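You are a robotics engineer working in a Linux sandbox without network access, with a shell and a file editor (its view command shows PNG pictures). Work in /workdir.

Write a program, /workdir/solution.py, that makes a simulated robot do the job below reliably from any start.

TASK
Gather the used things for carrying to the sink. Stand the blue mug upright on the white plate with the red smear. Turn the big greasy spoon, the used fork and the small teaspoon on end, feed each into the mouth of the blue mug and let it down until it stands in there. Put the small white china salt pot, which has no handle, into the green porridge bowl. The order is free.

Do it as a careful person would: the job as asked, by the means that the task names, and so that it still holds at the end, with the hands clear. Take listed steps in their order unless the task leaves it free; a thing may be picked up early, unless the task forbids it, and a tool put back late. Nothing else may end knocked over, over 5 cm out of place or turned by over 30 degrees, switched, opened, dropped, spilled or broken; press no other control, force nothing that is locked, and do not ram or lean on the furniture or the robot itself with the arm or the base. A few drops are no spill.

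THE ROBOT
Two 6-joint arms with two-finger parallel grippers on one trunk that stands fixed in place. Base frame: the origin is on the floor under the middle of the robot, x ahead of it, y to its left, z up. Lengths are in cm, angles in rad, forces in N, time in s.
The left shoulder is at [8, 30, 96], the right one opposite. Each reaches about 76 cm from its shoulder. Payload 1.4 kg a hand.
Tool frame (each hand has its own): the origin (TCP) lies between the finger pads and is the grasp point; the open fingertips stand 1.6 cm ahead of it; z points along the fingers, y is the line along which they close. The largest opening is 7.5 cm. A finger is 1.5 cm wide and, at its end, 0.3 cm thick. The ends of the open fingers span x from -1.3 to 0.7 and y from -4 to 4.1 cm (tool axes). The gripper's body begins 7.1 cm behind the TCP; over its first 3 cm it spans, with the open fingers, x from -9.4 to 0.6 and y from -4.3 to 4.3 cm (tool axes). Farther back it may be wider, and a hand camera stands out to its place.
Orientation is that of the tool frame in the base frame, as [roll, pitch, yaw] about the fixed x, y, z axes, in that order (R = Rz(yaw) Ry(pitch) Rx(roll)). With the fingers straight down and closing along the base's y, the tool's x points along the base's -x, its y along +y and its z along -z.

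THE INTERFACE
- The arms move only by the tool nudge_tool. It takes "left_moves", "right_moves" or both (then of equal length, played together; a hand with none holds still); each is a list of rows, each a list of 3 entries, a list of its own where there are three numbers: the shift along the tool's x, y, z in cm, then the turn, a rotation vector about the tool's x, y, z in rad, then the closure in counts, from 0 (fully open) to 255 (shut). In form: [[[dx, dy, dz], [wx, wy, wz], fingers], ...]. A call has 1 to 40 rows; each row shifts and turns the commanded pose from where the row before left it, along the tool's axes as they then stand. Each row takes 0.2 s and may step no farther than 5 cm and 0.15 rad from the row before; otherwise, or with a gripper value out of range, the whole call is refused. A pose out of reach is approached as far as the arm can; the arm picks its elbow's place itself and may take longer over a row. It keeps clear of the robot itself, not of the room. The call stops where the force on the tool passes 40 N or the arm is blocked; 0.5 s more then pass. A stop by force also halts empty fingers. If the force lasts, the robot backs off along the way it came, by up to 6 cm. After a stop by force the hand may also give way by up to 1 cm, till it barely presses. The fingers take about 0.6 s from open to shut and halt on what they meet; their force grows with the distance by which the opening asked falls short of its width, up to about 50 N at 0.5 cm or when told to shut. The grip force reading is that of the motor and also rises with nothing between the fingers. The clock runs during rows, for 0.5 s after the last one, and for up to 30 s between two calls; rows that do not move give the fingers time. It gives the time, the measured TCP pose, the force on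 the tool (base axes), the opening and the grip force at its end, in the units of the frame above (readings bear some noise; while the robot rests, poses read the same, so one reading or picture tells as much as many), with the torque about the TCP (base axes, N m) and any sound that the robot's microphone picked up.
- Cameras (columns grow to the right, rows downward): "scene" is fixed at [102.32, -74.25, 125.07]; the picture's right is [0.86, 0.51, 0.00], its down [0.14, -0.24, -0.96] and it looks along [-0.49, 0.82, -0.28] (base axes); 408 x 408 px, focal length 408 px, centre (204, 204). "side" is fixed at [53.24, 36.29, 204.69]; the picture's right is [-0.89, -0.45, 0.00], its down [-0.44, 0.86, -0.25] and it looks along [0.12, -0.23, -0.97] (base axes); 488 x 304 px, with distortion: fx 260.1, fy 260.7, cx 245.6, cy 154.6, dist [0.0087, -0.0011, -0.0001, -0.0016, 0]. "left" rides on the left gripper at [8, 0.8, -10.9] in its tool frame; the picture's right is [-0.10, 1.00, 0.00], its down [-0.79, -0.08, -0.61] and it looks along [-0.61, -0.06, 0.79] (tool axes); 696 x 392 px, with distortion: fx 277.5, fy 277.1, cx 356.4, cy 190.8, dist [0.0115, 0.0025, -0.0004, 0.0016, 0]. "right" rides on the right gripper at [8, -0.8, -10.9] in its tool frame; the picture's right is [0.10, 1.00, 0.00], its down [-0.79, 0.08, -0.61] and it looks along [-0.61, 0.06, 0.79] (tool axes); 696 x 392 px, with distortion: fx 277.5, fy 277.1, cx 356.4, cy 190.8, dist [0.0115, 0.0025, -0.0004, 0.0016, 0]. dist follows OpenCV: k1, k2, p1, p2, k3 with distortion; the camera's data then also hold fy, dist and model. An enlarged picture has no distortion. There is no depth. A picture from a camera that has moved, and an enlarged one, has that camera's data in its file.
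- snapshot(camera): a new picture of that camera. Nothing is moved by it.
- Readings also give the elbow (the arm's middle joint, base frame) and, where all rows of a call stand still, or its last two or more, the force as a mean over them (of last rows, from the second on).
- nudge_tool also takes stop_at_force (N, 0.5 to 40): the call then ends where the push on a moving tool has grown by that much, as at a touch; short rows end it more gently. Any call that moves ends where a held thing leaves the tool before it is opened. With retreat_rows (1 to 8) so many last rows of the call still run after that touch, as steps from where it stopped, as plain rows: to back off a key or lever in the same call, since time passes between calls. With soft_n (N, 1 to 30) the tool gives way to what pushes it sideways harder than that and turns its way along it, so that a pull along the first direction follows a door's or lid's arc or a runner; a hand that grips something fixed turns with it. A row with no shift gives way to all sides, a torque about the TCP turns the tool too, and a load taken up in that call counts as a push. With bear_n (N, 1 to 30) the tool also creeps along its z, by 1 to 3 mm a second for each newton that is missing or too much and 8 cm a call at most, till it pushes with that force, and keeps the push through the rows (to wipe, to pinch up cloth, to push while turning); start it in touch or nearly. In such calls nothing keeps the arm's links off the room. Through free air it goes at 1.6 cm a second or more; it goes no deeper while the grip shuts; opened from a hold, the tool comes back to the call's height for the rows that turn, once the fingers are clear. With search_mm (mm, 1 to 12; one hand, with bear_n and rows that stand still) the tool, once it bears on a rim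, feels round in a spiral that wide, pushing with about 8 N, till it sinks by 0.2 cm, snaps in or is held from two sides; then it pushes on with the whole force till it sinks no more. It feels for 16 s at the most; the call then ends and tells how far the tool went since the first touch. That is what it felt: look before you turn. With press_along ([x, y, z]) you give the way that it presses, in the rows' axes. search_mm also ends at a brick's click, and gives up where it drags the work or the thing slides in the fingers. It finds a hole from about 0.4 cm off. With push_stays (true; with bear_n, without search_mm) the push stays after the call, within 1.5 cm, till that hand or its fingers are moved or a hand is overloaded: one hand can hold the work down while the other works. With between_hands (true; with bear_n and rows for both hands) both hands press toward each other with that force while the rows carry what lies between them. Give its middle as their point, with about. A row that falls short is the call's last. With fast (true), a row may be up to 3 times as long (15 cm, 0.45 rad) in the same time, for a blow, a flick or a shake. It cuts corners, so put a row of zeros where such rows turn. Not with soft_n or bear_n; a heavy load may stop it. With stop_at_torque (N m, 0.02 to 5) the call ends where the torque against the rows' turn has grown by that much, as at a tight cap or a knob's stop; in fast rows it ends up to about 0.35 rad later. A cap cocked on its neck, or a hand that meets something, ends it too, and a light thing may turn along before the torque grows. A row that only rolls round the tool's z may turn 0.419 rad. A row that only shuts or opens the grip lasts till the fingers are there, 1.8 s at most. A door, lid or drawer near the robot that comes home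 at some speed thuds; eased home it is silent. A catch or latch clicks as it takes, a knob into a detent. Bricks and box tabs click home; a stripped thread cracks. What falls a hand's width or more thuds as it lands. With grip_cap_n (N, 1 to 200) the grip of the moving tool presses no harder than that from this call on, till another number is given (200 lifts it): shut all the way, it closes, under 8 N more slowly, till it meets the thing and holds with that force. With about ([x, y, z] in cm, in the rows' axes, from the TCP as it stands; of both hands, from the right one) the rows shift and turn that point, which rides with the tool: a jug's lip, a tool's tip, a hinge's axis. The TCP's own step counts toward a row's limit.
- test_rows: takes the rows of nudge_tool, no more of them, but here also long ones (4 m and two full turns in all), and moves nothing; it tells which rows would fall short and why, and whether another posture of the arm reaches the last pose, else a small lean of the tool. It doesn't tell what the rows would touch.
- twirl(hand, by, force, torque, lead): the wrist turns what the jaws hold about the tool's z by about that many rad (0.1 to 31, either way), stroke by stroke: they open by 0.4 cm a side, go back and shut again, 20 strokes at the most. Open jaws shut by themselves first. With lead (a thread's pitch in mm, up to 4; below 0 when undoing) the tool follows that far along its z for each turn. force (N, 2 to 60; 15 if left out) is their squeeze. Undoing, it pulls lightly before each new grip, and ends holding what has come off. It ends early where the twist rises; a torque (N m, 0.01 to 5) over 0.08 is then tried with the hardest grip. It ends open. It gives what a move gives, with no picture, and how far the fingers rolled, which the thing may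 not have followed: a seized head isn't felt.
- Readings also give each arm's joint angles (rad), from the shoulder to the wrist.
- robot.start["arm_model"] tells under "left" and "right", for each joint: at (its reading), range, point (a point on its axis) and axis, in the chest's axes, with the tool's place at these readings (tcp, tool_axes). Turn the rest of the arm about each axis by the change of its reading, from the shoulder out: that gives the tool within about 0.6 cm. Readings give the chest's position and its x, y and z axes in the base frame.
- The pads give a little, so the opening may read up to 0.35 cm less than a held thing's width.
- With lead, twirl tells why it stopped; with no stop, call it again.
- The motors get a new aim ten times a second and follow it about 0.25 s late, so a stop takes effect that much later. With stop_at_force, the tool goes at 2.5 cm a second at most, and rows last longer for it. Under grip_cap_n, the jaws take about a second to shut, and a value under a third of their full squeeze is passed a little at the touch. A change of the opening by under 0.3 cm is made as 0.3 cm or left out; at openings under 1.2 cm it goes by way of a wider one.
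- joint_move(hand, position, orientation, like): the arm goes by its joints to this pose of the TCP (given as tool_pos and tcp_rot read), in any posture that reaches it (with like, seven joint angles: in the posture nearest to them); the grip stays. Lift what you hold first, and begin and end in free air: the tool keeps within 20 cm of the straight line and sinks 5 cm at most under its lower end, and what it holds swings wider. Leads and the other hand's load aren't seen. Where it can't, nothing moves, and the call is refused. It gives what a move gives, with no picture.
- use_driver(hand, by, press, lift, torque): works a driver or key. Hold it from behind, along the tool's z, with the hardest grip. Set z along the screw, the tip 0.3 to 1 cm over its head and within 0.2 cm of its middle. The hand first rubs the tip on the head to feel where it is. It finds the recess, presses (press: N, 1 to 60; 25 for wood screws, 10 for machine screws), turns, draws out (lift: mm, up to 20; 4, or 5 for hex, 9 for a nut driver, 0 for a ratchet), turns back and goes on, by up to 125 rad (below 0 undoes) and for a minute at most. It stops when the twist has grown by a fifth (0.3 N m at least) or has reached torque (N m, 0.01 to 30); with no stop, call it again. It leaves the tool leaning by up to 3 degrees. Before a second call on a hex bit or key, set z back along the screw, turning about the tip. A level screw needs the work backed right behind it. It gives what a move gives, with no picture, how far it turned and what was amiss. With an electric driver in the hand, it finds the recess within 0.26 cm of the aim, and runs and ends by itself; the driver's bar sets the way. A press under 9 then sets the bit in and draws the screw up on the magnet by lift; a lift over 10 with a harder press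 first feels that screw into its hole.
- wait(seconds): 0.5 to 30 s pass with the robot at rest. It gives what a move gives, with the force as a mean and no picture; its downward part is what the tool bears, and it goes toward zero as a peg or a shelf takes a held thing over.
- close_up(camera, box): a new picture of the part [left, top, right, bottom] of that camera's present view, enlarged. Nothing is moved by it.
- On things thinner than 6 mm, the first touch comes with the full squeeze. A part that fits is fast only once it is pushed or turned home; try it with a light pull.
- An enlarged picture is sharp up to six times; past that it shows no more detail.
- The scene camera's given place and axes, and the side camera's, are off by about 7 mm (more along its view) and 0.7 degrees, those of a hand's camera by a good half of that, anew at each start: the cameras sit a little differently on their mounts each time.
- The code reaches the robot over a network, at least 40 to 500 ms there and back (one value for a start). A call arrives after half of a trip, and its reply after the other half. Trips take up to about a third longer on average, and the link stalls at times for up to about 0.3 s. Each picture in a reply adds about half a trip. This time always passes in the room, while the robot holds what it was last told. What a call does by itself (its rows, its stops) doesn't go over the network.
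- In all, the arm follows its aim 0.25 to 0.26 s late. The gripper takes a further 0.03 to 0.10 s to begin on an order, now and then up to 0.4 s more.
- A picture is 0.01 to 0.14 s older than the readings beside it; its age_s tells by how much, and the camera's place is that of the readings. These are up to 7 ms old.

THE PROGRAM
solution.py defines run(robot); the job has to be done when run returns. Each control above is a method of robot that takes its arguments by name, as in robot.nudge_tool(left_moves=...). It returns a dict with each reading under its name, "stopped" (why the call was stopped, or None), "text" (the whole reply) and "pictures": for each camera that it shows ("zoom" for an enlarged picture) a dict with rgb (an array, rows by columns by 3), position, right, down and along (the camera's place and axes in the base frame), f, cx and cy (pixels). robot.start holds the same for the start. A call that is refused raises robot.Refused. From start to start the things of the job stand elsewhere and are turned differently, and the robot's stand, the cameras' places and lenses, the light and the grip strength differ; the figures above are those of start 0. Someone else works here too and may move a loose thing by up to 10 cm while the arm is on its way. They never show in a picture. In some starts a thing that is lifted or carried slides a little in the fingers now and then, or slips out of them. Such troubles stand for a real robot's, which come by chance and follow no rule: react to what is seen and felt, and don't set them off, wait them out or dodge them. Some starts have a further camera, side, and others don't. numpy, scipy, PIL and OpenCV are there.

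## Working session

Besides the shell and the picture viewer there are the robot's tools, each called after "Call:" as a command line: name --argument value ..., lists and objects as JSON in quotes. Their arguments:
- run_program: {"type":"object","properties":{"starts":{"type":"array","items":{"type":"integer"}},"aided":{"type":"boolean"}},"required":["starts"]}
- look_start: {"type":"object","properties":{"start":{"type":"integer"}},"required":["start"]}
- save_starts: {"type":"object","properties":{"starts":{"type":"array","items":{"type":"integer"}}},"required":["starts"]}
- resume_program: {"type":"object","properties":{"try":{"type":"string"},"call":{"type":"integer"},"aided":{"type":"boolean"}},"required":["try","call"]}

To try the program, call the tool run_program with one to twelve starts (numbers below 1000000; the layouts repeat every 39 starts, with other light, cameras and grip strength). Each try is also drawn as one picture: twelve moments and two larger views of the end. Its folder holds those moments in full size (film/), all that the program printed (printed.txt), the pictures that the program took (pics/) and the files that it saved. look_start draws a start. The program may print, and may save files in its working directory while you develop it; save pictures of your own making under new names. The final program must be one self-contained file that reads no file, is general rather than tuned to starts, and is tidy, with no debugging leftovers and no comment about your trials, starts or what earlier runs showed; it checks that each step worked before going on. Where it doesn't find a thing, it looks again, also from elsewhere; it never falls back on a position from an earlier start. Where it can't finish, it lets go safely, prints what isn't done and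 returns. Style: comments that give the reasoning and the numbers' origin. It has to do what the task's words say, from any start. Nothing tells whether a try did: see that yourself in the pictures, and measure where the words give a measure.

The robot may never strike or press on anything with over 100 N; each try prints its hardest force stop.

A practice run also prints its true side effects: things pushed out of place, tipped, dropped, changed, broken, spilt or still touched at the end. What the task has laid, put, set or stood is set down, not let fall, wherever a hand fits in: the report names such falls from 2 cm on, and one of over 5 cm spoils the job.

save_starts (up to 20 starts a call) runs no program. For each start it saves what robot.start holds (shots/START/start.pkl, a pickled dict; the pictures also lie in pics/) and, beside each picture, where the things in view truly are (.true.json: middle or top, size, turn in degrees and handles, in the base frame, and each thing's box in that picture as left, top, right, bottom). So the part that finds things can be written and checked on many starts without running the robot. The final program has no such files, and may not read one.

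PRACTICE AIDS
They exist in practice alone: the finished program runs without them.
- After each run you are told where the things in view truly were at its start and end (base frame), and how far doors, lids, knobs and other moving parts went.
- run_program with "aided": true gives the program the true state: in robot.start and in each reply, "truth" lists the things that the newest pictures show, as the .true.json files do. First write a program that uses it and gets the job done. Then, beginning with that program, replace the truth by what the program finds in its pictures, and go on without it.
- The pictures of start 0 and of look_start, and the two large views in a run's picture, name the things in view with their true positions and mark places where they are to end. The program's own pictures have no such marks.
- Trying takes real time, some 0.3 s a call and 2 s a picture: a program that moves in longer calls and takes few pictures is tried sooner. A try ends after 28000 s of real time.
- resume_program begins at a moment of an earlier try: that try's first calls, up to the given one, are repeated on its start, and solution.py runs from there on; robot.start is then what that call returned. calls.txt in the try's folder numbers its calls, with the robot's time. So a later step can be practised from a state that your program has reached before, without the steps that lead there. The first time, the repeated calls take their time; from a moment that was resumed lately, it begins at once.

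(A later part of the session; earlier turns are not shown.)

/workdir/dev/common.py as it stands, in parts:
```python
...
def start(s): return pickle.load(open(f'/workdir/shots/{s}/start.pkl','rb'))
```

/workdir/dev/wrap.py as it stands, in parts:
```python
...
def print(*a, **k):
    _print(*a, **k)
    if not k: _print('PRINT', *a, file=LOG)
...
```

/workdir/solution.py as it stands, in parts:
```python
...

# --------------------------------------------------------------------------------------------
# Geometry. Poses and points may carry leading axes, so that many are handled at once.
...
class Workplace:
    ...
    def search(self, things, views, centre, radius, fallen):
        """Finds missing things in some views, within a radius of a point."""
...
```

Call:
run_program --starts '[426,427,428,429,430,431,432,433,434,435,436,437]' --aided false

```text
start 426: the program ran to its end; ended at 653 s after 340 calls; force stops 0; side effects: none; picture: runs/035_start426/film.png
truly, at the start (base frame, cm): used mug middle [73.3, -34.8, 94.7], turned 132.0 degrees; used side plate middle [62.0, -10.0, 91.0], turned -90.0 degrees; greasy spoon middle [52.5, -37.3, 90.9], turned 177.0 degrees; mug dirty top [74.5, -36.1, 90.7], turned 132.0 degrees; teaspoon middle [53.1, -46.7, 90.7], turned 161.0 degrees; used fork middle [59.3, 9.5, 91.1], turned -90.0 degrees; china salt pot middle [51.3, 11.2, 93.7], turned 162.0 degrees; porridge bowl middle [80.0, 25.1, 93.4], turned -180.0 degrees; left crockery cupboard door middle [47.7, 41.2, 49.0], turned to 0.0 degrees (shut 0.0, open 100.0); top drawer middle [67.5, -51.6, 77.4], slid to 0.0 (shut 0.0, open 42.0)
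truly, at the end (base frame, cm): used mug middle [61.5, -8.6, 95.4], turned 127.0 degrees; used side plate middle [62.0, -10.0, 91.0], turned -90.0 degrees; greasy spoon middle [65.3, -12.0, 100.1], turned -178.0 degrees; mug dirty top [62.6, -10.1, 91.3], turned 127.0 degrees; teaspoon middle [63.5, -10.1, 97.1], turned -175.0 degrees; used fork middle [63.7, -7.6, 99.5], turned -111.0 degrees; china salt pot middle [79.6, 25.5, 94.5], turned 164.0 degrees; porridge bowl middle [80.0, 25.1, 93.4], turned -180.0 degrees
truly, parts that move: left crockery cupboard door turns from 0 (shut) to 100 (open) degrees: 0 at the start, 0 to 0 on the way, 0 at the end; top drawer slides from 0 (shut) to 420 (open) mm: 0 at the start, 0 to 0 on the way, 0 at the end; dial turns from 0 (shut) to 355 (open) degrees: 0 at the start, 0 to 0 on the way, 0 at the end; blender speed dial turns from 0 (shut) to 120 (open) degrees: 0 at the start, 0 to 0 on the way, 0 at the end; kitchen scale tare button slides from 0 (shut) to 2 (open) mm: -0 at the start, -0 to -0 on the way, -0 at the end; kettle switch turns from 0 (shut) to 14 (open) degrees: 0 at the start, 0 to 0 on the way, 0 at the end; kettle lid turns from 0 (shut) to 82 (open) degrees: -0 at the start, -0 to -0 on the way, -0 at the end; second drawer slides from 0 (shut) to 420 (open) mm: 0 at the start, 0 to 0 on the way, 0 at the end
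Setback: the big spoon is not where it was.

start 427: the program ran to its end; ended at 505 s after 308 calls; force stops 0; side effects: none; picture: runs/035_start427/film.png
truly, at the start (base frame, cm): used mug middle [67.3, -16.2, 94.7], turned -158.0 degrees; used side plate middle [57.0, 10.0, 91.0], turned -90.0 degrees; greasy spoon middle [48.0, -7.7, 90.9], turned 0.0 degrees; mug dirty top [69.0, -15.5, 90.7], turned -158.0 degrees; teaspoon middle [46.0, -23.6, 90.7], turned 145.0 degrees; used fork middle [54.0, 27.4, 91.1], turned -178.0 degrees; china salt pot middle [51.4, 48.4, 93.7], turned 32.0 degrees; porridge bowl middle [68.8, 41.0, 93.4], turned 136.0 degrees; top drawer middle [62.5, -31.6, 77.4], slid to 0.0 (shut 0.0, open 42.0); dish brush middle [67.2, -45.0, 92.0], turned -86.0 degrees; second drawer middle [62.4, -31.6, 60.9], slid to 0.0 (shut 0.0, open 42.0); right crockery cupboard door middle [42.7, 16.5, 49.0], turned to 0.0 degrees (shut 0.0, open 90.0); mug of coffee middle [74.0, 21.5, 94.7], turned -120.0 degrees
truly, at the end (base frame, cm): used mug middle [56.3, 8.8, 95.4], turned -125.0 degrees; used side plate middle [57.0, 10.0, 91.0], turned -90.0 degrees; greasy spoon middle [59.3, 11.4, 99.5], turned -156.0 degrees; mug dirty top [57.3, 10.3, 91.3], turned -125.0 degrees; teaspoon middle [57.7, 11.7, 97.6], turned -148.0 degrees; used fork middle [59.8, 11.3, 99.4], turned -161.0 degrees; china salt pot middle [69.3, 41.1, 94.5], turned 67.0 degrees; porridge bowl middle [68.8, 41.0, 93.4], turned 136.0 degrees
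truly, parts that move: top drawer slides from 0 (shut) to 420 (open) mm: 0 at the start, 0 to 0 on the way, 0 at the end; second drawer slides from 0 (shut) to 420 (open) mm: 0 at the start, 0 to 0 on the way, 0 at the end; right crockery cupboard door turns from 0 (shut) to 90 (open) degrees: 0 at the start, 0 to 0 on the way, 0 at the end; blender speed dial turns from 0 (shut) to 120 (open) degrees: 0 at the start, 0 to 0 on the way, 0 at the end; dial turns from 0 (shut) to 355 (open) degrees: 0 at the start, 0 to 0 on the way, 0 at the end; kitchen scale tare button slides from 0 (shut) to 2 (open) mm: -0 at the start, -0 to -0 on the way, -0 at the end; kettle switch turns from 0 (shut) to 14 (open) degrees: 0 at the start, 0 to 0 on the way, 0 at the end; kettle lid turns from 0 (shut) to 82 (open) degrees: -0 at the start, -0 to -0 on the way, -0 at the end

start 428: the program ran to its end; ended at 407 s after 250 calls; force stops 0; side effects: none; picture: runs/035_start428/film.png
truly, at the start (base frame, cm): used mug middle [41.7, -76.7, 94.7], turned -90.0 degrees; used side plate middle [50.9, -36.8, 91.0], turned -135.0 degrees; greasy spoon middle [38.7, -46.3, 90.9], turned -55.0 degrees; mug dirty top [41.7, -75.0, 90.7], turned -90.0 degrees; teaspoon middle [20.5, -59.1, 90.7], turned 76.0 degrees; used fork middle [59.0, -18.1, 91.1], turned 122.0 degrees; china salt pot middle [63.5, -4.1, 93.7], turned -179.0 degrees; porridge bowl middle [82.2, -25.2, 93.4], turned -26.0 degrees; top drawer middle [25.4, -70.1, 77.4], slid to 0.0 (shut 0.0, open 42.0); dish brush middle [19.2, -82.9, 92.0], turned -131.0 degrees
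truly, at the end (base frame, cm): used mug middle [52.8, -38.0, 95.4], turned -35.0 degrees; used side plate middle [50.9, -36.8, 91.0], turned -135.0 degrees; greasy spoon middle [52.5, -39.5, 99.0], turned 114.0 degrees; mug dirty top [51.3, -37.0, 91.3], turned -35.0 degrees; teaspoon middle [52.8, -36.9, 97.7], turned 139.0 degrees; used fork middle [53.3, -38.8, 99.5], turned 125.0 degrees; china salt pot middle [81.7, -25.2, 94.5], turned 152.0 degrees; porridge bowl middle [82.2, -25.2, 93.4], turned -26.0 degrees; top drawer middle [25.4, -70.1, 77.4], slid to 0.0 (shut 0.0, open 42.0)
truly, parts that move: top drawer slides from 0 (shut) to 420 (open) mm: 0 at the start, 0 to 0 on the way, 0 at the end; kettle switch turns from 0 (shut) to 14 (open) degrees: 0 at the start, 0 to 0 on the way, 0 at the end; kettle lid turns from 0 (shut) to 82 (open) degrees: -0 at the start, -0 to -0 on the way, -0 at the end; dial turns from 0 (shut) to 355 (open) degrees: 0 at the start, 0 to 0 on the way, 0 at the end; kitchen scale tare button slides from 0 (shut) to 2 (open) mm: -0 at the start, -0 to -0 on the way, -0 at the end; blender speed dial turns from 0 (shut) to 120 (open) degrees: 0 at the start, 0 to 0 on the way, 0 at the end; spray bottle trigger turns from 0 (shut) to 20 (open) degrees: -0 at the start, -0 to -0 on the way, -0 at the end; second drawer slides from 0 (shut) to 420 (open) mm: 0 at the start, 0 to 0 on the way, 0 at the end

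start 429: the program ran to its end; ended at 704 s after 403 calls; force stops 0; side effects: none; picture: runs/035_start429/film.png
truly, at the start (base frame, cm): used mug middle [82.9, -24.7, 94.7], turned -112.0 degrees; used side plate middle [61.4, 12.7, 91.0], turned 90.0 degrees; greasy spoon middle [47.8, -11.0, 90.9], turned 73.0 degrees; mug dirty top [83.6, -23.0, 90.7], turned -112.0 degrees; teaspoon middle [60.7, -21.6, 90.7], turned 33.0 degrees; used fork middle [53.3, 34.3, 91.1], turned 110.0 degrees; china salt pot middle [55.0, 52.6, 93.7], turned 94.0 degrees; porridge bowl middle [79.5, 40.0, 93.4], turned -87.0 degrees; top drawer middle [67.5, -31.6, 77.4], slid to 0.0 (shut 0.0, open 42.0); dish brush middle [72.2, -45.0, 92.0], turned -86.0 degrees; second drawer middle [67.4, -31.6, 60.9], slid to 0.0 (shut 0.0, open 42.0); mug of coffee middle [79.0, 21.5, 94.7], turned -120.0 degrees; right crockery cupboard door middle [47.7, 16.5, 49.0], turned to 0.0 degrees (shut 0.0, open 90.0)
truly, at the end (base frame, cm): used mug middle [62.8, 12.1, 95.4], turned -23.0 degrees; used side plate middle [61.4, 12.7, 91.0], turned 90.0 degrees; greasy spoon middle [64.0, 13.1, 99.2], turned 176.0 degrees; mug dirty top [61.1, 12.8, 91.3], turned -23.0 degrees; teaspoon middle [62.2, 12.5, 97.6], turned 170.0 degrees; used fork middle [63.5, 11.6, 99.4], turned 151.0 degrees; china salt pot middle [79.1, 39.8, 94.5], turned 114.0 degrees; porridge bowl middle [79.5, 40.0, 93.4], turned -87.0 degrees
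truly, parts that move: top drawer slides from 0 (shut) to 420 (open) mm: 0 at the start, 0 to 0 on the way, 0 at the end; second drawer slides from 0 (shut) to 420 (open) mm: 0 at the start, 0 to 0 on the way, 0 at the end; right crockery cupboard door turns from 0 (shut) to 90 (open) degrees: 0 at the start, 0 to 0 on the way, 0 at the end; kitchen scale tare button slides from 0 (shut) to 2 (open) mm: -0 at the start, -0 to -0 on the way, -0 at the end; dial turns from 0 (shut) to 355 (open) degrees: 0 at the start, 0 to 0 on the way, 0 at the end; blender speed dial turns from 0 (shut) to 120 (open) degrees: 0 at the start, 0 to 0 on the way, 0 at the end; kettle switch turns from 0 (shut) to 14 (open) degrees: 0 at the start, 0 to 0 on the way, 0 at the end; spray bottle trigger turns from 0 (shut) to 20 (open) degrees: -0 at the start, -0 to -0 on the way, -0 at the end

start 430: the program ran to its end; ended at 517 s after 326 calls; force stops 0; side effects: none; picture: runs/035_start430/film.png
truly, at the start (base frame, cm): used mug middle [66.6, -37.6, 94.7], turned -136.0 degrees; used side plate middle [54.3, -6.9, 91.0], turned 0.0 degrees; greasy spoon middle [57.0, -21.3, 90.9], turned -4.0 degrees; mug dirty top [67.9, -36.3, 90.7], turned -136.0 degrees; teaspoon middle [52.0, -31.4, 90.7], turned -145.0 degrees; used fork middle [51.9, 11.7, 91.1], turned -172.0 degrees; china salt pot middle [51.3, 27.0, 93.7], turned 9.0 degrees; porridge bowl middle [72.4, 31.9, 93.4], turned 55.0 degrees; top drawer middle [62.5, -46.6, 77.4], slid to 0.0 (shut 0.0, open 42.0); left crockery cupboard door middle [42.7, 46.2, 49.0], turned to 0.0 degrees (shut 0.0, open 100.0)
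truly, at the end (base frame, cm): used mug middle [55.6, -8.3, 95.4], turned -92.0 degrees; used side plate middle [54.3, -6.9, 91.0], turned 0.0 degrees; greasy spoon middle [57.2, -8.3, 99.2], turned 130.0 degrees; mug dirty top [55.7, -6.5, 91.3], turned -92.0 degrees; teaspoon middle [56.8, -6.8, 97.4], turned -136.0 degrees; used fork middle [58.4, -6.4, 99.5], turned -178.0 degrees; china salt pot middle [72.0, 32.5, 94.5], turned -43.0 degrees; porridge bowl middle [72.4, 31.9, 93.4], turned 55.0 degrees
truly, parts that move: top drawer slides from 0 (shut) to 420 (open) mm: 0 at the start, 0 to 0 on the way, 0 at the end; left crockery cupboard door turns from 0 (shut) to 100 (open) degrees: 0 at the start, 0 to 0 on the way, 0 at the end; blender speed dial turns from 0 (shut) to 120 (open) degrees: 0 at the start, 0 to 0 on the way, 0 at the end; dial turns from 0 (shut) to 355 (open) degrees: 0 at the start, 0 to 0 on the way, 0 at the end; kettle switch turns from 0 (shut) to 14 (open) degrees: 0 at the start, 0 to 0 on the way, 0 at the end; kitchen scale tare button slides from 0 (shut) to 2 (open) mm: -0 at the start, -0 to -0 on the way, -0 at the end; kettle lid turns from 0 (shut) to 82 (open) degrees: -0 at the start, -0 to -0 on the way, -0 at the end; second drawer slides from 0 (shut) to 420 (open) mm: 0 at the start, 0 to 0 on the way, 0 at the end
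Setback: the teaspoon does not go down far enough.

start 431: the program ran to its end; ended at 572 s after 317 calls; force stops 0; side effects: none; picture: runs/035_start431/film.png
truly, at the start (base frame, cm): used mug middle [65.8, -29.2, 94.7], turned 73.0 degrees; used side plate middle [57.0, -5.0, 91.0], turned -90.0 degrees; greasy spoon middle [52.0, -22.0, 90.9], turned -90.0 degrees; mug dirty top [65.3, -30.9, 90.7], turned 73.0 degrees; teaspoon middle [46.0, -39.6, 90.7], turned 125.0 degrees; used fork middle [54.3, 14.5, 91.1], turned -90.0 degrees; china salt pot middle [44.8, 20.5, 93.7], turned -49.0 degrees; porridge bowl middle [72.3, 31.5, 93.4], turned 174.0 degrees; top drawer middle [62.5, -46.6, 77.4], slid to 0.0 (shut 0.0, open 42.0); left crockery cupboard door middle [42.7, 46.2, 49.0], turned to 0.0 degrees (shut 0.0, open 100.0)
truly, at the end (base frame, cm): used mug middle [56.9, -2.9, 95.4], turned 101.0 degrees; used side plate middle [57.0, -5.0, 91.0], turned -90.0 degrees; greasy spoon middle [60.2, -4.2, 99.2], turned 175.0 degrees; mug dirty top [57.3, -4.6, 91.3], turned 101.0 degrees; teaspoon middle [58.2, -4.5, 97.7], turned 173.0 degrees; used fork middle [59.6, -5.9, 99.4], turned 152.0 degrees; china salt pot middle [72.7, 32.2, 94.5], turned -53.0 degrees; porridge bowl middle [72.3, 31.5, 93.4], turned 174.0 degrees
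truly, parts that move: top drawer slides from 0 (shut) to 420 (open) mm: 0 at the start, 0 to 0 on the way, 0 at the end; left crockery cupboard door turns from 0 (shut) to 100 (open) degrees: 0 at the start, 0 to 0 on the way, 0 at the end; kitchen scale tare button slides from 0 (shut) to 2 (open) mm: -0 at the start, -0 to -0 on the way, -0 at the end; dial turns from 0 (shut) to 355 (open) degrees: 0 at the start, 0 to 0 on the way, 0 at the end; blender speed dial turns from 0 (shut) to 120 (open) degrees: 0 at the start, 0 to 0 on the way, 0 at the end; kettle switch turns from 0 (shut) to 14 (open) degrees: 0 at the start, 0 to 0 on the way, 0 at the end; kettle lid turns from 0 (shut) to 82 (open) degrees: -0 at the start, -0 to -0 on the way, -0 at the end; spray bottle trigger turns from 0 (shut) to 20 (open) degrees: -0 at the start, -0 to -0 on the way, -0 at the end
Setback: the blue mug is not where it was.
Setback: the left arm was stopped: stopped in row 7 (left hand): the held thing left the tool; the commanded pose is now the measured one.

start 432: the program ran to its end; ended at 830 s after 395 calls; force stops 0; side effects: none; picture: runs/035_start432/film.png
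truly, at the start (base frame, cm): used mug middle [79.9, -17.4, 94.7], turned -17.0 degrees; used side plate middle [57.0, 15.0, 91.0], turned -90.0 degrees; greasy spoon middle [46.0, -6.0, 90.9], turned 162.0 degrees; mug dirty top [78.2, -16.9, 90.7], turned -17.0 degrees; teaspoon middle [46.6, -19.6, 90.7], turned -129.0 degrees; used fork middle [52.8, 34.7, 91.1], turned 170.0 degrees; china salt pot middle [45.2, 56.4, 93.7], turned 28.0 degrees; porridge bowl middle [73.1, 45.5, 93.4], turned 76.0 degrees; top drawer middle [62.5, -26.6, 77.4], slid to 0.0 (shut 0.0, open 42.0); dish brush middle [67.2, -40.0, 92.0], turned -86.0 degrees; second drawer middle [62.4, -26.6, 60.9], slid to 0.0 (shut 0.0, open 42.0); right crockery cupboard door middle [42.7, 21.5, 49.0], turned to 0.0 degrees (shut 0.0, open 90.0); mug of coffee middle [74.0, 26.5, 94.7], turned -120.0 degrees
truly, at the end (base frame, cm): used mug middle [58.3, 13.9, 95.4], turned -52.0 degrees; used side plate middle [57.0, 15.0, 91.0], turned -90.0 degrees; greasy spoon middle [59.5, 17.1, 99.2], turned -152.0 degrees; mug dirty top [57.2, 15.3, 91.3], turned -52.0 degrees; teaspoon middle [57.8, 15.9, 97.6], turned -151.0 degrees; used fork middle [59.8, 15.8, 99.5], turned -164.0 degrees; china salt pot middle [72.8, 45.8, 94.5], turned 69.0 degrees; porridge bowl middle [73.1, 45.5, 93.4], turned 77.0 degrees
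truly, parts that move: top drawer slides from 0 (shut) to 420 (open) mm: 0 at the start, 0 to 0 on the way, 0 at the end; second drawer slides from 0 (shut) to 420 (open) mm: 0 at the start, 0 to 0 on the way, 0 at the end; right crockery cupboard door turns from 0 (shut) to 90 (open) degrees: 0 at the start, 0 to 0 on the way, 0 at the end; kitchen scale tare button slides from 0 (shut) to 2 (open) mm: -0 at the start, -0 to -0 on the way, -0 at the end; kettle switch turns from 0 (shut) to 14 (open) degrees: 0 at the start, 0 to 0 on the way, 0 at the end; dial turns from 0 (shut) to 355 (open) degrees: 0 at the start, 0 to 0 on the way, 0 at the end; blender speed dial turns from 0 (shut) to 120 (open) degrees: 0 at the start, 0 to 0 on the way, 0 at the end; spray bottle trigger turns from 0 (shut) to 20 (open) degrees: -0 at the start, -0 to -0 on the way, -0 at the end

start 433: the program ran to its end; ended at 443 s after 261 calls; force stops 0; side effects: none; picture: runs/035_start433/film.png
truly, at the start (base frame, cm): used mug middle [61.4, -27.5, 94.7], turned -47.0 degrees; used side plate middle [52.0, 0.0, 91.0], turned -90.0 degrees; greasy spoon middle [47.0, -17.0, 90.9], turned -90.0 degrees; mug dirty top [60.2, -26.2, 90.7], turned -47.0 degrees; teaspoon middle [41.0, -21.8, 90.7], turned -87.0 degrees; used fork middle [41.3, 22.9, 91.1], turned 164.0 degrees; china salt pot middle [43.6, 40.1, 93.7], turned 126.0 degrees; porridge bowl middle [73.9, 28.4, 93.4], turned -3.0 degrees; top drawer middle [57.5, -41.6, 77.4], slid to 0.0 (shut 0.0, open 42.0); mug of coffee middle [69.0, 11.5, 94.7], turned -120.0 degrees; second drawer middle [57.4, -41.6, 60.9], slid to 0.0 (shut 0.0, open 42.0); right crockery cupboard door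 middle [37.7, 6.5, 49.0], turned to 0.0 degrees (shut 0.0, open 90.0); side plate middle [55.0, 28.0, 51.8], turned -101.0 degrees
truly, at the end (base frame, cm): used mug middle [54.0, -0.5, 95.4], turned -23.0 degrees; used side plate middle [52.0, 0.0, 91.0], turned -90.0 degrees; greasy spoon middle [55.2, -0.5, 99.2], turned 158.0 degrees; mug dirty top [52.3, 0.2, 91.3], turned -23.0 degrees; teaspoon middle [53.5, 0.7, 97.6], turned 170.0 degrees; used fork middle [54.0, -1.9, 99.4], turned 124.0 degrees; china salt pot middle [74.4, 28.3, 94.5], turned 111.0 degrees; porridge bowl middle [73.9, 28.4, 93.4], turned -3.0 degrees
truly, parts that move: top drawer slides from 0 (shut) to 420 (open) mm: 0 at the start, 0 to 0 on the way, 0 at the end; second drawer slides from 0 (shut) to 420 (open) mm: 0 at the start, 0 to 0 on the way, 0 at the end; right crockery cupboard door turns from 0 (shut) to 90 (open) degrees: 0 at the start, 0 to 0 on the way, 0 at the end; kitchen scale tare button slides from 0 (shut) to 2 (open) mm: -0 at the start, -0 to -0 on the way, -0 at the end; blender speed dial turns from 0 (shut) to 120 (open) degrees: 0 at the start, 0 to 0 on the way, 0 at the end; dial turns from 0 (shut) to 355 (open) degrees: 0 at the start, 0 to 0 on the way, 0 at the end; kettle switch turns from 0 (shut) to 14 (open) degrees: 0 at the start, 0 to 0 on the way, 0 at the end; kettle lid turns from 0 (shut) to 82 (open) degrees: -0 at the start, -0 to -0 on the way, -0 at the end

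start 434: the program ran to its end; ended at 493 s after 268 calls; force stops 0; side effects: none; picture: runs/035_start434/film.png
truly, at the start (base frame, cm): used mug middle [72.8, -28.7, 94.7], turned -119.0 degrees; used side plate middle [52.0, 5.0, 91.0], turned -90.0 degrees; greasy spoon middle [38.1, -19.1, 90.9], turned 67.0 degrees; mug dirty top [73.7, -27.1, 90.7], turned -119.0 degrees; teaspoon middle [46.9, -28.5, 90.7], turned 97.0 degrees; used fork middle [50.4, 20.8, 91.1], turned 164.0 degrees; china salt pot middle [37.7, 39.0, 93.7], turned 67.0 degrees; porridge bowl middle [66.7, 38.0, 93.4], turned 172.0 degrees; top drawer middle [57.5, -36.6, 77.4], slid to 0.0 (shut 0.0, open 42.0); mug of coffee middle [69.0, 16.5, 94.7], turned -120.0 degrees; second drawer middle [57.4, -36.6, 60.9], slid to 0.0 (shut 0.0, open 42.0); right crockery cupboard door middle [37.7, 11.5, 49.0], turned to 0.0 degrees (shut 0.0, open 90.0); dish brush middle [62.2, -50.0, 92.0], turned -86.0 degrees
truly, at the end (base frame, cm): used mug middle [53.1, 4.1, 95.4], turned -69.0 degrees; used side plate middle [52.0, 5.0, 91.0], turned -90.0 degrees; greasy spoon middle [55.3, 6.3, 99.1], turned -174.0 degrees; mug dirty top [52.5, 5.8, 91.3], turned -69.0 degrees; teaspoon middle [53.3, 6.1, 97.7], turned -169.0 degrees; used fork middle [55.1, 5.6, 99.4], turned 173.0 degrees; china salt pot middle [67.6, 38.5, 94.5], turned -9.0 degrees; porridge bowl middle [66.7, 38.0, 93.4], turned 172.0 degrees
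truly, parts that move: top drawer slides from 0 (shut) to 420 (open) mm: 0 at the start, 0 to 0 on the way, 0 at the end; second drawer slides from 0 (shut) to 420 (open) mm: 0 at the start, 0 to 0 on the way, 0 at the end; right crockery cupboard door turns from 0 (shut) to 90 (open) degrees: 0 at the start, 0 to 0 on the way, 0 at the end; dial turns from 0 (shut) to 355 (open) degrees: 0 at the start, 0 to 0 on the way, 0 at the end; blender speed dial turns from 0 (shut) to 120 (open) degrees: 0 at the start, 0 to 0 on the way, 0 at the end; kettle switch turns from 0 (shut) to 14 (open) degrees: 0 at the start, 0 to 0 on the way, 0 at the end; kettle lid turns from 0 (shut) to 82 (open) degrees: -0 at the start, -0 to -0 on the way, -0 at the end; kitchen scale tare button slides from 0 (shut) to 2 (open) mm: -0 at the start, -0 to -0 on the way, -0 at the end

start 435: the program ran to its end; ended at 1014 s after 462 calls; force stops 0; side effects: none; picture: runs/035_start435/film.png
truly, at the start (base frame, cm): used mug middle [65.9, -27.3, 94.7], turned -135.0 degrees; used side plate middle [54.5, 1.9, 91.0], turned -169.0 degrees; greasy spoon middle [47.0, -24.0, 90.9], turned 95.0 degrees; mug dirty top [67.2, -26.0, 90.7], turned -135.0 degrees; teaspoon middle [55.3, -22.5, 90.7], turned 87.0 degrees; used fork middle [51.0, 24.4, 91.1], turned 2.0 degrees; china salt pot middle [47.6, 42.6, 93.7], turned -151.0 degrees; porridge bowl middle [68.5, 35.8, 93.4], turned -6.0 degrees; top drawer middle [62.5, -36.6, 77.4], slid to 0.0 (shut 0.0, open 42.0); second drawer middle [62.4, -36.6, 60.9], slid to 0.0 (shut 0.0, open 42.0); dish brush middle [67.2, -50.0, 92.0], turned -86.0 degrees
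truly, at the end (base frame, cm): used mug middle [54.3, 0.3, 95.4], turned -102.0 degrees; used side plate middle [54.5, 1.9, 91.0], turned -169.0 degrees; greasy spoon middle [56.8, 5.0, 100.2], turned -92.0 degrees; mug dirty top [54.7, 2.0, 91.3], turned -102.0 degrees; teaspoon middle [56.0, 2.2, 97.3], turned -118.0 degrees; used fork middle [52.3, 3.2, 99.4], turned -26.0 degrees; china salt pot middle [69.4, 36.1, 94.5], turned -119.0 degrees; porridge bowl middle [68.5, 35.8, 93.4], turned -6.0 degrees
truly, parts that move: top drawer slides from 0 (shut) to 420 (open) mm: 0 at the start, 0 to 0 on the way, 0 at the end; second drawer slides from 0 (shut) to 420 (open) mm: 0 at the start, 0 to 0 on the way, 0 at the end; kitchen scale tare button slides from 0 (shut) to 2 (open) mm: -0 at the start, -0 to -0 on the way, -0 at the end; kettle switch turns from 0 (shut) to 14 (open) degrees: 0 at the start, 0 to 0 on the way, 0 at the end; blender speed dial turns from 0 (shut) to 120 (open) degrees: 0 at the start, 0 to 0 on the way, 0 at the end; dial turns from 0 (shut) to 355 (open) degrees: 0 at the start, 0 to 0 on the way, 0 at the end; kettle lid turns from 0 (shut) to 82 (open) degrees: -0 at the start, -0 to -0 on the way, -0 at the end; right crockery cupboard door turns from 0 (shut) to 90 (open) degrees: 0 at the start, 0 to 0 on the way, 0 at the end
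Setback: the fork is not where it was.
Setback: the fork cannot be found.
Setback: the fork cannot be found.
Setback: the fork cannot be found.
Not done: the fork has not been put into the blue mug.

start 436: the program ran to its end; ended at 495 s after 259 calls; force stops 0; side effects: none; picture: runs/035_start436/film.png
truly, at the start (base frame, cm): used mug middle [68.1, -14.0, 94.7], turned -76.0 degrees; used side plate middle [47.0, 25.0, 91.0], turned -90.0 degrees; greasy spoon middle [44.2, -0.9, 90.9], turned 99.0 degrees; mug dirty top [67.7, -12.3, 90.7], turned -76.0 degrees; teaspoon middle [32.6, -6.2, 90.7], turned -90.0 degrees; used fork middle [44.3, 44.5, 91.1], turned -90.0 degrees; china salt pot middle [33.3, 57.2, 93.7], turned -38.0 degrees; porridge bowl middle [57.2, 53.6, 93.4], turned -90.0 degrees; mug of coffee middle [64.0, 36.5, 94.7], turned -120.0 degrees; dish brush middle [57.2, -30.0, 92.0], turned -86.0 degrees
truly, at the end (base frame, cm): used mug middle [48.9, 25.4, 95.4], turned -1.0 degrees; used side plate middle [47.0, 25.0, 91.0], turned -90.0 degrees; greasy spoon middle [49.9, 26.0, 99.2], turned -161.0 degrees; mug dirty top [47.1, 25.4, 91.3], turned -1.0 degrees; teaspoon middle [47.9, 25.7, 97.7], turned -148.0 degrees; used fork middle [49.4, 26.9, 99.4], turned -152.0 degrees; china salt pot middle [57.2, 53.8, 94.5], turned -60.0 degrees; porridge bowl middle [57.2, 53.6, 93.4], turned -90.0 degrees; dish brush middle [57.2, -30.0, 92.0], turned -86.0 degrees
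truly, parts that move: dial turns from 0 (shut) to 355 (open) degrees: 0 at the start, 0 to 0 on the way, 0 at the end; blender speed dial turns from 0 (shut) to 120 (open) degrees: 0 at the start, 0 to 0 on the way, 0 at the end; kitchen scale tare button slides from 0 (shut) to 2 (open) mm: -0 at the start, -0 to -0 on the way, -0 at the end; kettle switch turns from 0 (shut) to 14 (open) degrees: 0 at the start, 0 to 0 on the way, 0 at the end; kettle lid turns from 0 (shut) to 82 (open) degrees: -0 at the start, -0 to -0 on the way, -0 at the end; top drawer slides from 0 (shut) to 420 (open) mm: 0 at the start, 0 to 0 on the way, 0 at the end; spray bottle trigger turns from 0 (shut) to 20 (open) degrees: -0 at the start, -0 to -0 on the way, -0 at the end; second drawer slides from 0 (shut) to 420 (open) mm: 0 at the start, 0 to 0 on the way, 0 at the end

start 437: the program ran to its end; ended at 930 s after 478 calls; force stops 0; side effects: none; picture: runs/035_start437/film.png
truly, at the start (base frame, cm): used mug middle [67.4, -39.7, 94.7], turned 59.0 degrees; used side plate middle [46.6, -10.6, 91.0], turned -176.0 degrees; greasy spoon middle [54.1, -35.1, 90.9], turned -114.0 degrees; mug dirty top [66.5, -41.2, 90.7], turned 59.0 degrees; teaspoon middle [41.8, -42.7, 90.7], turned 117.0 degrees; used fork middle [47.9, 8.7, 91.1], turned 2.0 degrees; china salt pot middle [43.7, 22.6, 93.7], turned 51.0 degrees; porridge bowl middle [72.0, 20.2, 93.4], turned 18.0 degrees; left crockery cupboard door middle [42.7, 36.2, 49.0], turned to 0.0 degrees (shut 0.0, open 100.0); top drawer middle [62.5, -56.6, 77.4], slid to 0.0 (shut 0.0, open 42.0)
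truly, at the end (base frame, cm): used mug middle [48.7, -8.5, 95.4], turned 65.0 degrees; used side plate middle [46.6, -10.6, 91.0], turned -175.0 degrees; greasy spoon middle [50.0, -8.2, 99.1], turned -117.0 degrees; mug dirty top [48.0, -10.1, 91.3], turned 65.0 degrees; teaspoon middle [49.9, -10.6, 97.6], turned -136.0 degrees; used fork middle [45.4, -8.9, 99.6], turned -17.0 degrees; china salt pot middle [72.5, 20.2, 94.5], turned -2.0 degrees; porridge bowl middle [72.0, 20.2, 93.4], turned 18.0 degrees
truly, parts that move: left crockery cupboard door turns from 0 (shut) to 100 (open) degrees: 0 at the start, 0 to 0 on the way, 0 at the end; top drawer slides from 0 (shut) to 420 (open) mm: 0 at the start, 0 to 0 on the way, 0 at the end; kitchen scale tare button slides from 0 (shut) to 2 (open) mm: -0 at the start, -0 to -0 on the way, -0 at the end; dial turns from 0 (shut) to 355 (open) degrees: 0 at the start, 0 to 0 on the way, 0 at the end; kettle switch turns from 0 (shut) to 14 (open) degrees: 0 at the start, 0 to 0 on the way, 0 at the end; blender speed dial turns from 0 (shut) to 120 (open) degrees: 0 at the start, 0 to 0 on the way, 0 at the end; kettle lid turns from 0 (shut) to 82 (open) degrees: -0 at the start, -0 to -0 on the way, -0 at the end; second drawer slides from 0 (shut) to 420 (open) mm: 0 at the start, 0 to 0 on the way, 0 at the end
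Setback: the right arm was stopped: stopped in row 8 (right hand): the held thing left the tool; the commanded pose is now the measured one.
Setback: the fork cannot be found.
Setback: the fork cannot be found.
Setback: the fork cannot be found.
Setback: the teaspoon does not go down far enough.
Not done: the fork has not been put into the blue mug.
```

```bash
cd /workdir; ls runs | tail -15; cmp solution.py bak/solution_034.py && echo same; ls runs/035_start435 runs/035_start437
```

```text
034_start423
034_start424
034_start425
035_start426
035_start427
035_start428
035_start429
035_start430
035_start431
035_start432
035_start433
035_start434
035_start435
035_start436
035_start437
same
runs/035_start435:
calls.txt
film
film.png
pics
printed.txt
solution.py

runs/035_start437:
calls.txt
film
film.png
pics
printed.txt
solution.py
```

View /workdir/runs/035_start435/film.png

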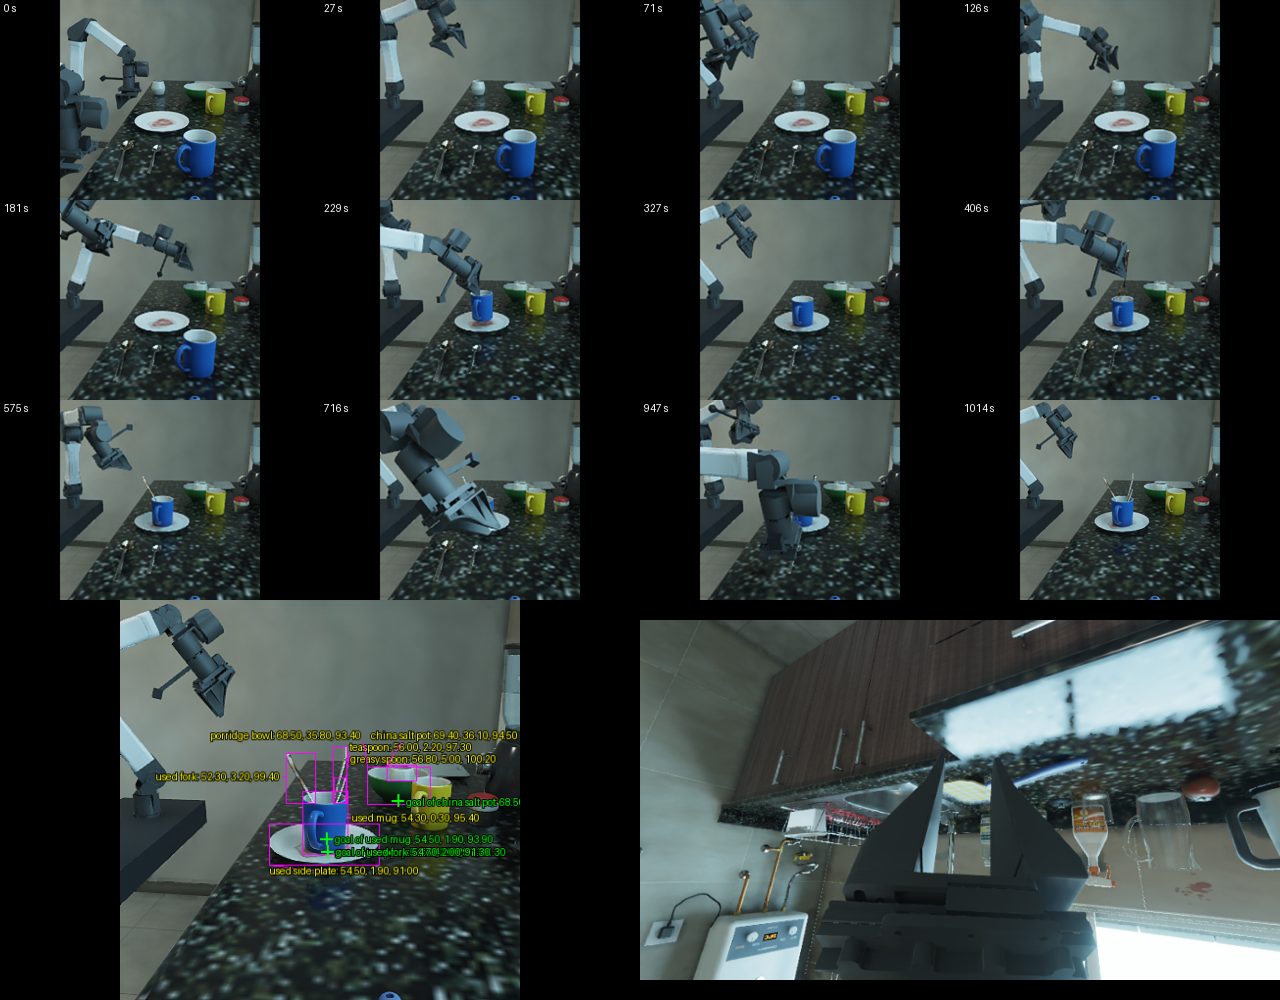

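View /workdir/runs/035_start437/film.png

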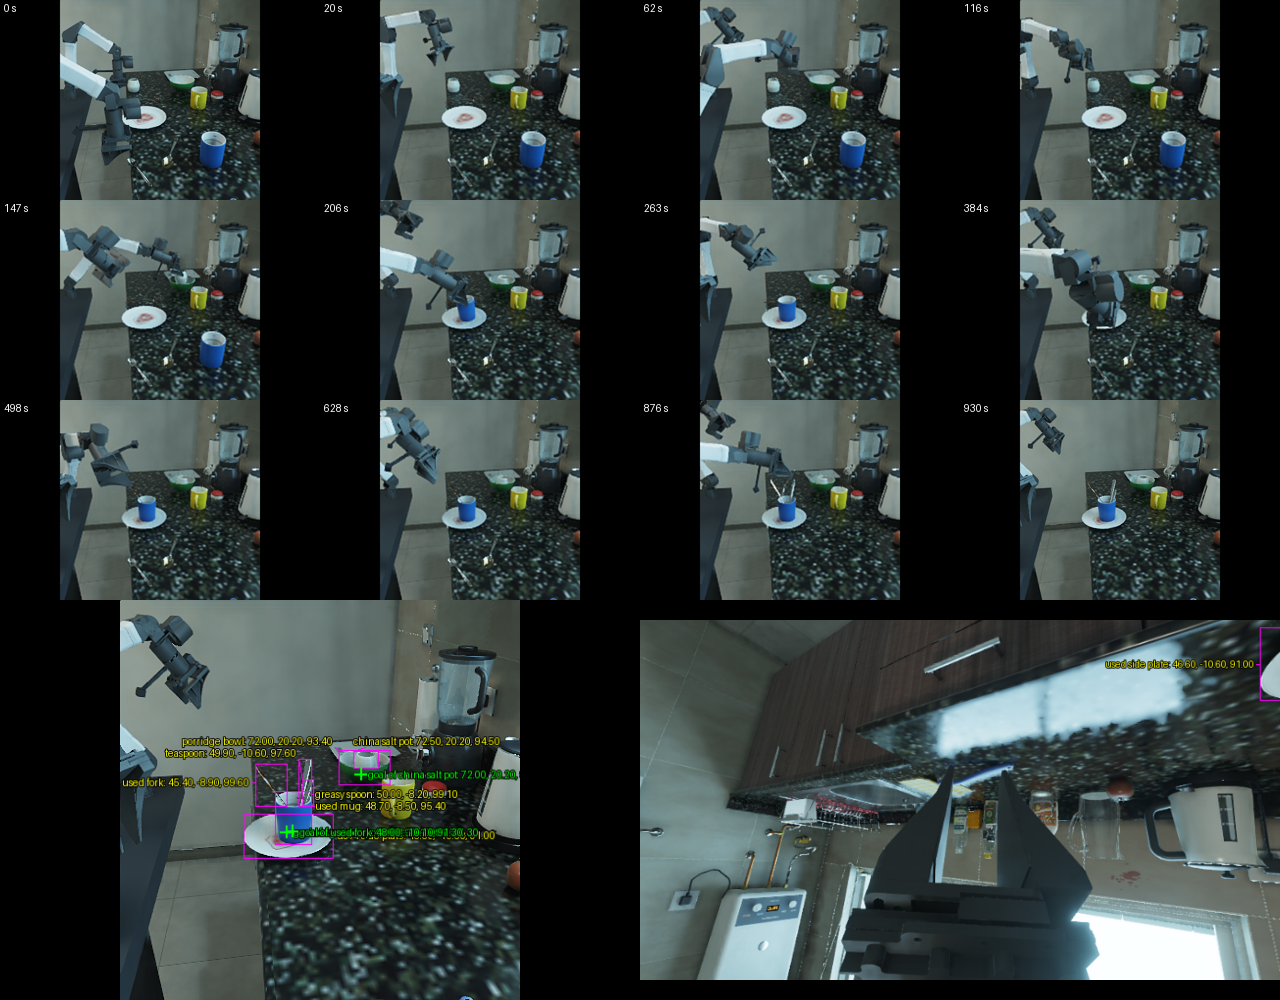

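```bash
cd /workdir; for s in 435 437; do echo == $s; cat runs/035_start$s/printed.txt; tail -3 runs/035_start$s/calls.txt | cut -c1-200; ls runs/035_start$s/pics/*.png | wc -l; done; grep -n "def find_in_mug\|def stood\|def seek\|find_in_mug\|in_mug\|\.stood(" solution.py
```

```text
== 435
Setback: the fork is not where it was.
Setback: the fork cannot be found.
Setback: the fork cannot be found.
Setback: the fork cannot be found.
Not done: the fork has not been put into the blue mug.
460 1013.1 s close_up
461 1013.8 s close_up
462 1014.2 s close_up
230
== 437
Setback: the right arm was stopped: stopped in row 8 (right hand): the held thing left the tool; the commanded pose is now the measured one.
Setback: the fork cannot be found.
Setback: the fork cannot be found.
Setback: the fork cannot be found.
Setback: the teaspoon does not go down far enough.
Not done: the fork has not been put into the blue mug.
476 929.9 s close_up
477 930.3 s close_up
478 930.4 s close_up
251
898:    def stood(self, u, way):
1261:        self.in_mug = {}  # The poses of cutlery that stands in the mug, relative to it.
1303:            for thing, pose in self.in_mug.items():
1616:    def seek(self, thing):
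1633:                    self.find_in_mug(thing, bearing(mug.p), views + self.glance(top))
1639:    def find_in_mug(self, thing, way, views, before=()):
1647:            poses = mug * thing.stood(u, way - mug.yaw)
1656:            self.in_mug[thing] = thing.stood(u[None], way - mug.yaw)[0]
1927:            foot = off * [1.2, 1.5, 0] - [0.3 + 0.9 * len(self.in_mug), 0, 0]
2058:            return thing in self.in_mug
2214:            self.find_in_mug(thing, goal.yaw + np.pi, *still)
```

```bash
cd /workdir; ls parts; python3 - <<'E'
import re
s=open('solution.py').read()
for name in ['def find_in_mug','    def stood','    def seek','def seek']:
    i=s.find('\n'+name)
    if i<0: continue
    ind=len(name)-len(name.lstrip())
    m=re.search(r'\n {0,%d}(def|class) '%ind, s[i+5:])
    print(s[i:i+5+m.start()])
    print('-----------')
E
```

```text
10_geometry.py
20_arm.py
30_view.py
40_things.py
50_plan.py
60_world.py
70_holds.py
80_job.py
90_run.py

    def stood(self, u, way):
        """Poses in the mug, for points of the unit cube.

        The head slides to the wall and the handle rests on the rim, up to 1.3 rad off the way
        it leant when it was let go.
        """
        foot = vec(span(u[:, 0], -3.0, -0.8), span(u[:, 1], -1.5, 1.5), MUG.floor)
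        down = foot - vec(span(u[:, 2], 2.6, 3.5), 0, MUG.height)
        R = rot(2, bearing(down)) @ rot(1, np.arctan2(-down[:, 2], norm(down[:, :2])))
        pose = placed(R @ rot(0, span(u[:, 3], -4, 4)), [self.size, 0, 0.8], foot)
        return Pose(R=rot(2, way + span(u[:, 4], -1.3, 1.3))) * pose

-----------

    def seek(self, thing):
        """Looks for a missing thing from new places: as far as it may have been moved, then all over."""
        for arm in self.arms:
            if not arm.load:
                self.withdraw(arm)
        stages = (12, 2), (24, 4), (200, 8)  # The radius, and the number of views from each hand.
        centre, before = self.poses.get(thing, Pose()).p, self.fruitless[thing]
        margin = max(self.off_stone(centre) * (thing in self.poses), 0) + 7 + 9 * before
        for radius, most in stages if thing in self.poses and not before else stages[2:]:
            near = norm((self.lattice - centre)[:, :2]) < radius + thing.size
            views = self.look_over(self.lattice[near & (self.off_stone(self.lattice) < margin)], most)
            self.search([thing], views, centre, radius, fallen=True)
            if radius > 12 and thing in self.missing and thing in CUTLERY and MUG in self.known():
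                mug = self.poses[MUG]
                if norm((centre - mug.p)[:2]) < 8:  # It left the hand over the mug, and lies nowhere around.
                    top = mug.shifted(6 * UP)(MUG.hull)
                    views = [view for view in views if view.source in self.arms and view.sees(top).all()]
                    self.find_in_mug(thing, bearing(mug.p), views + self.glance(top))
            if thing not in self.missing:
                return
        self.fruitless[thing] += 1
        raise Setback(f"the {thing.name} cannot be found")

-----------
```

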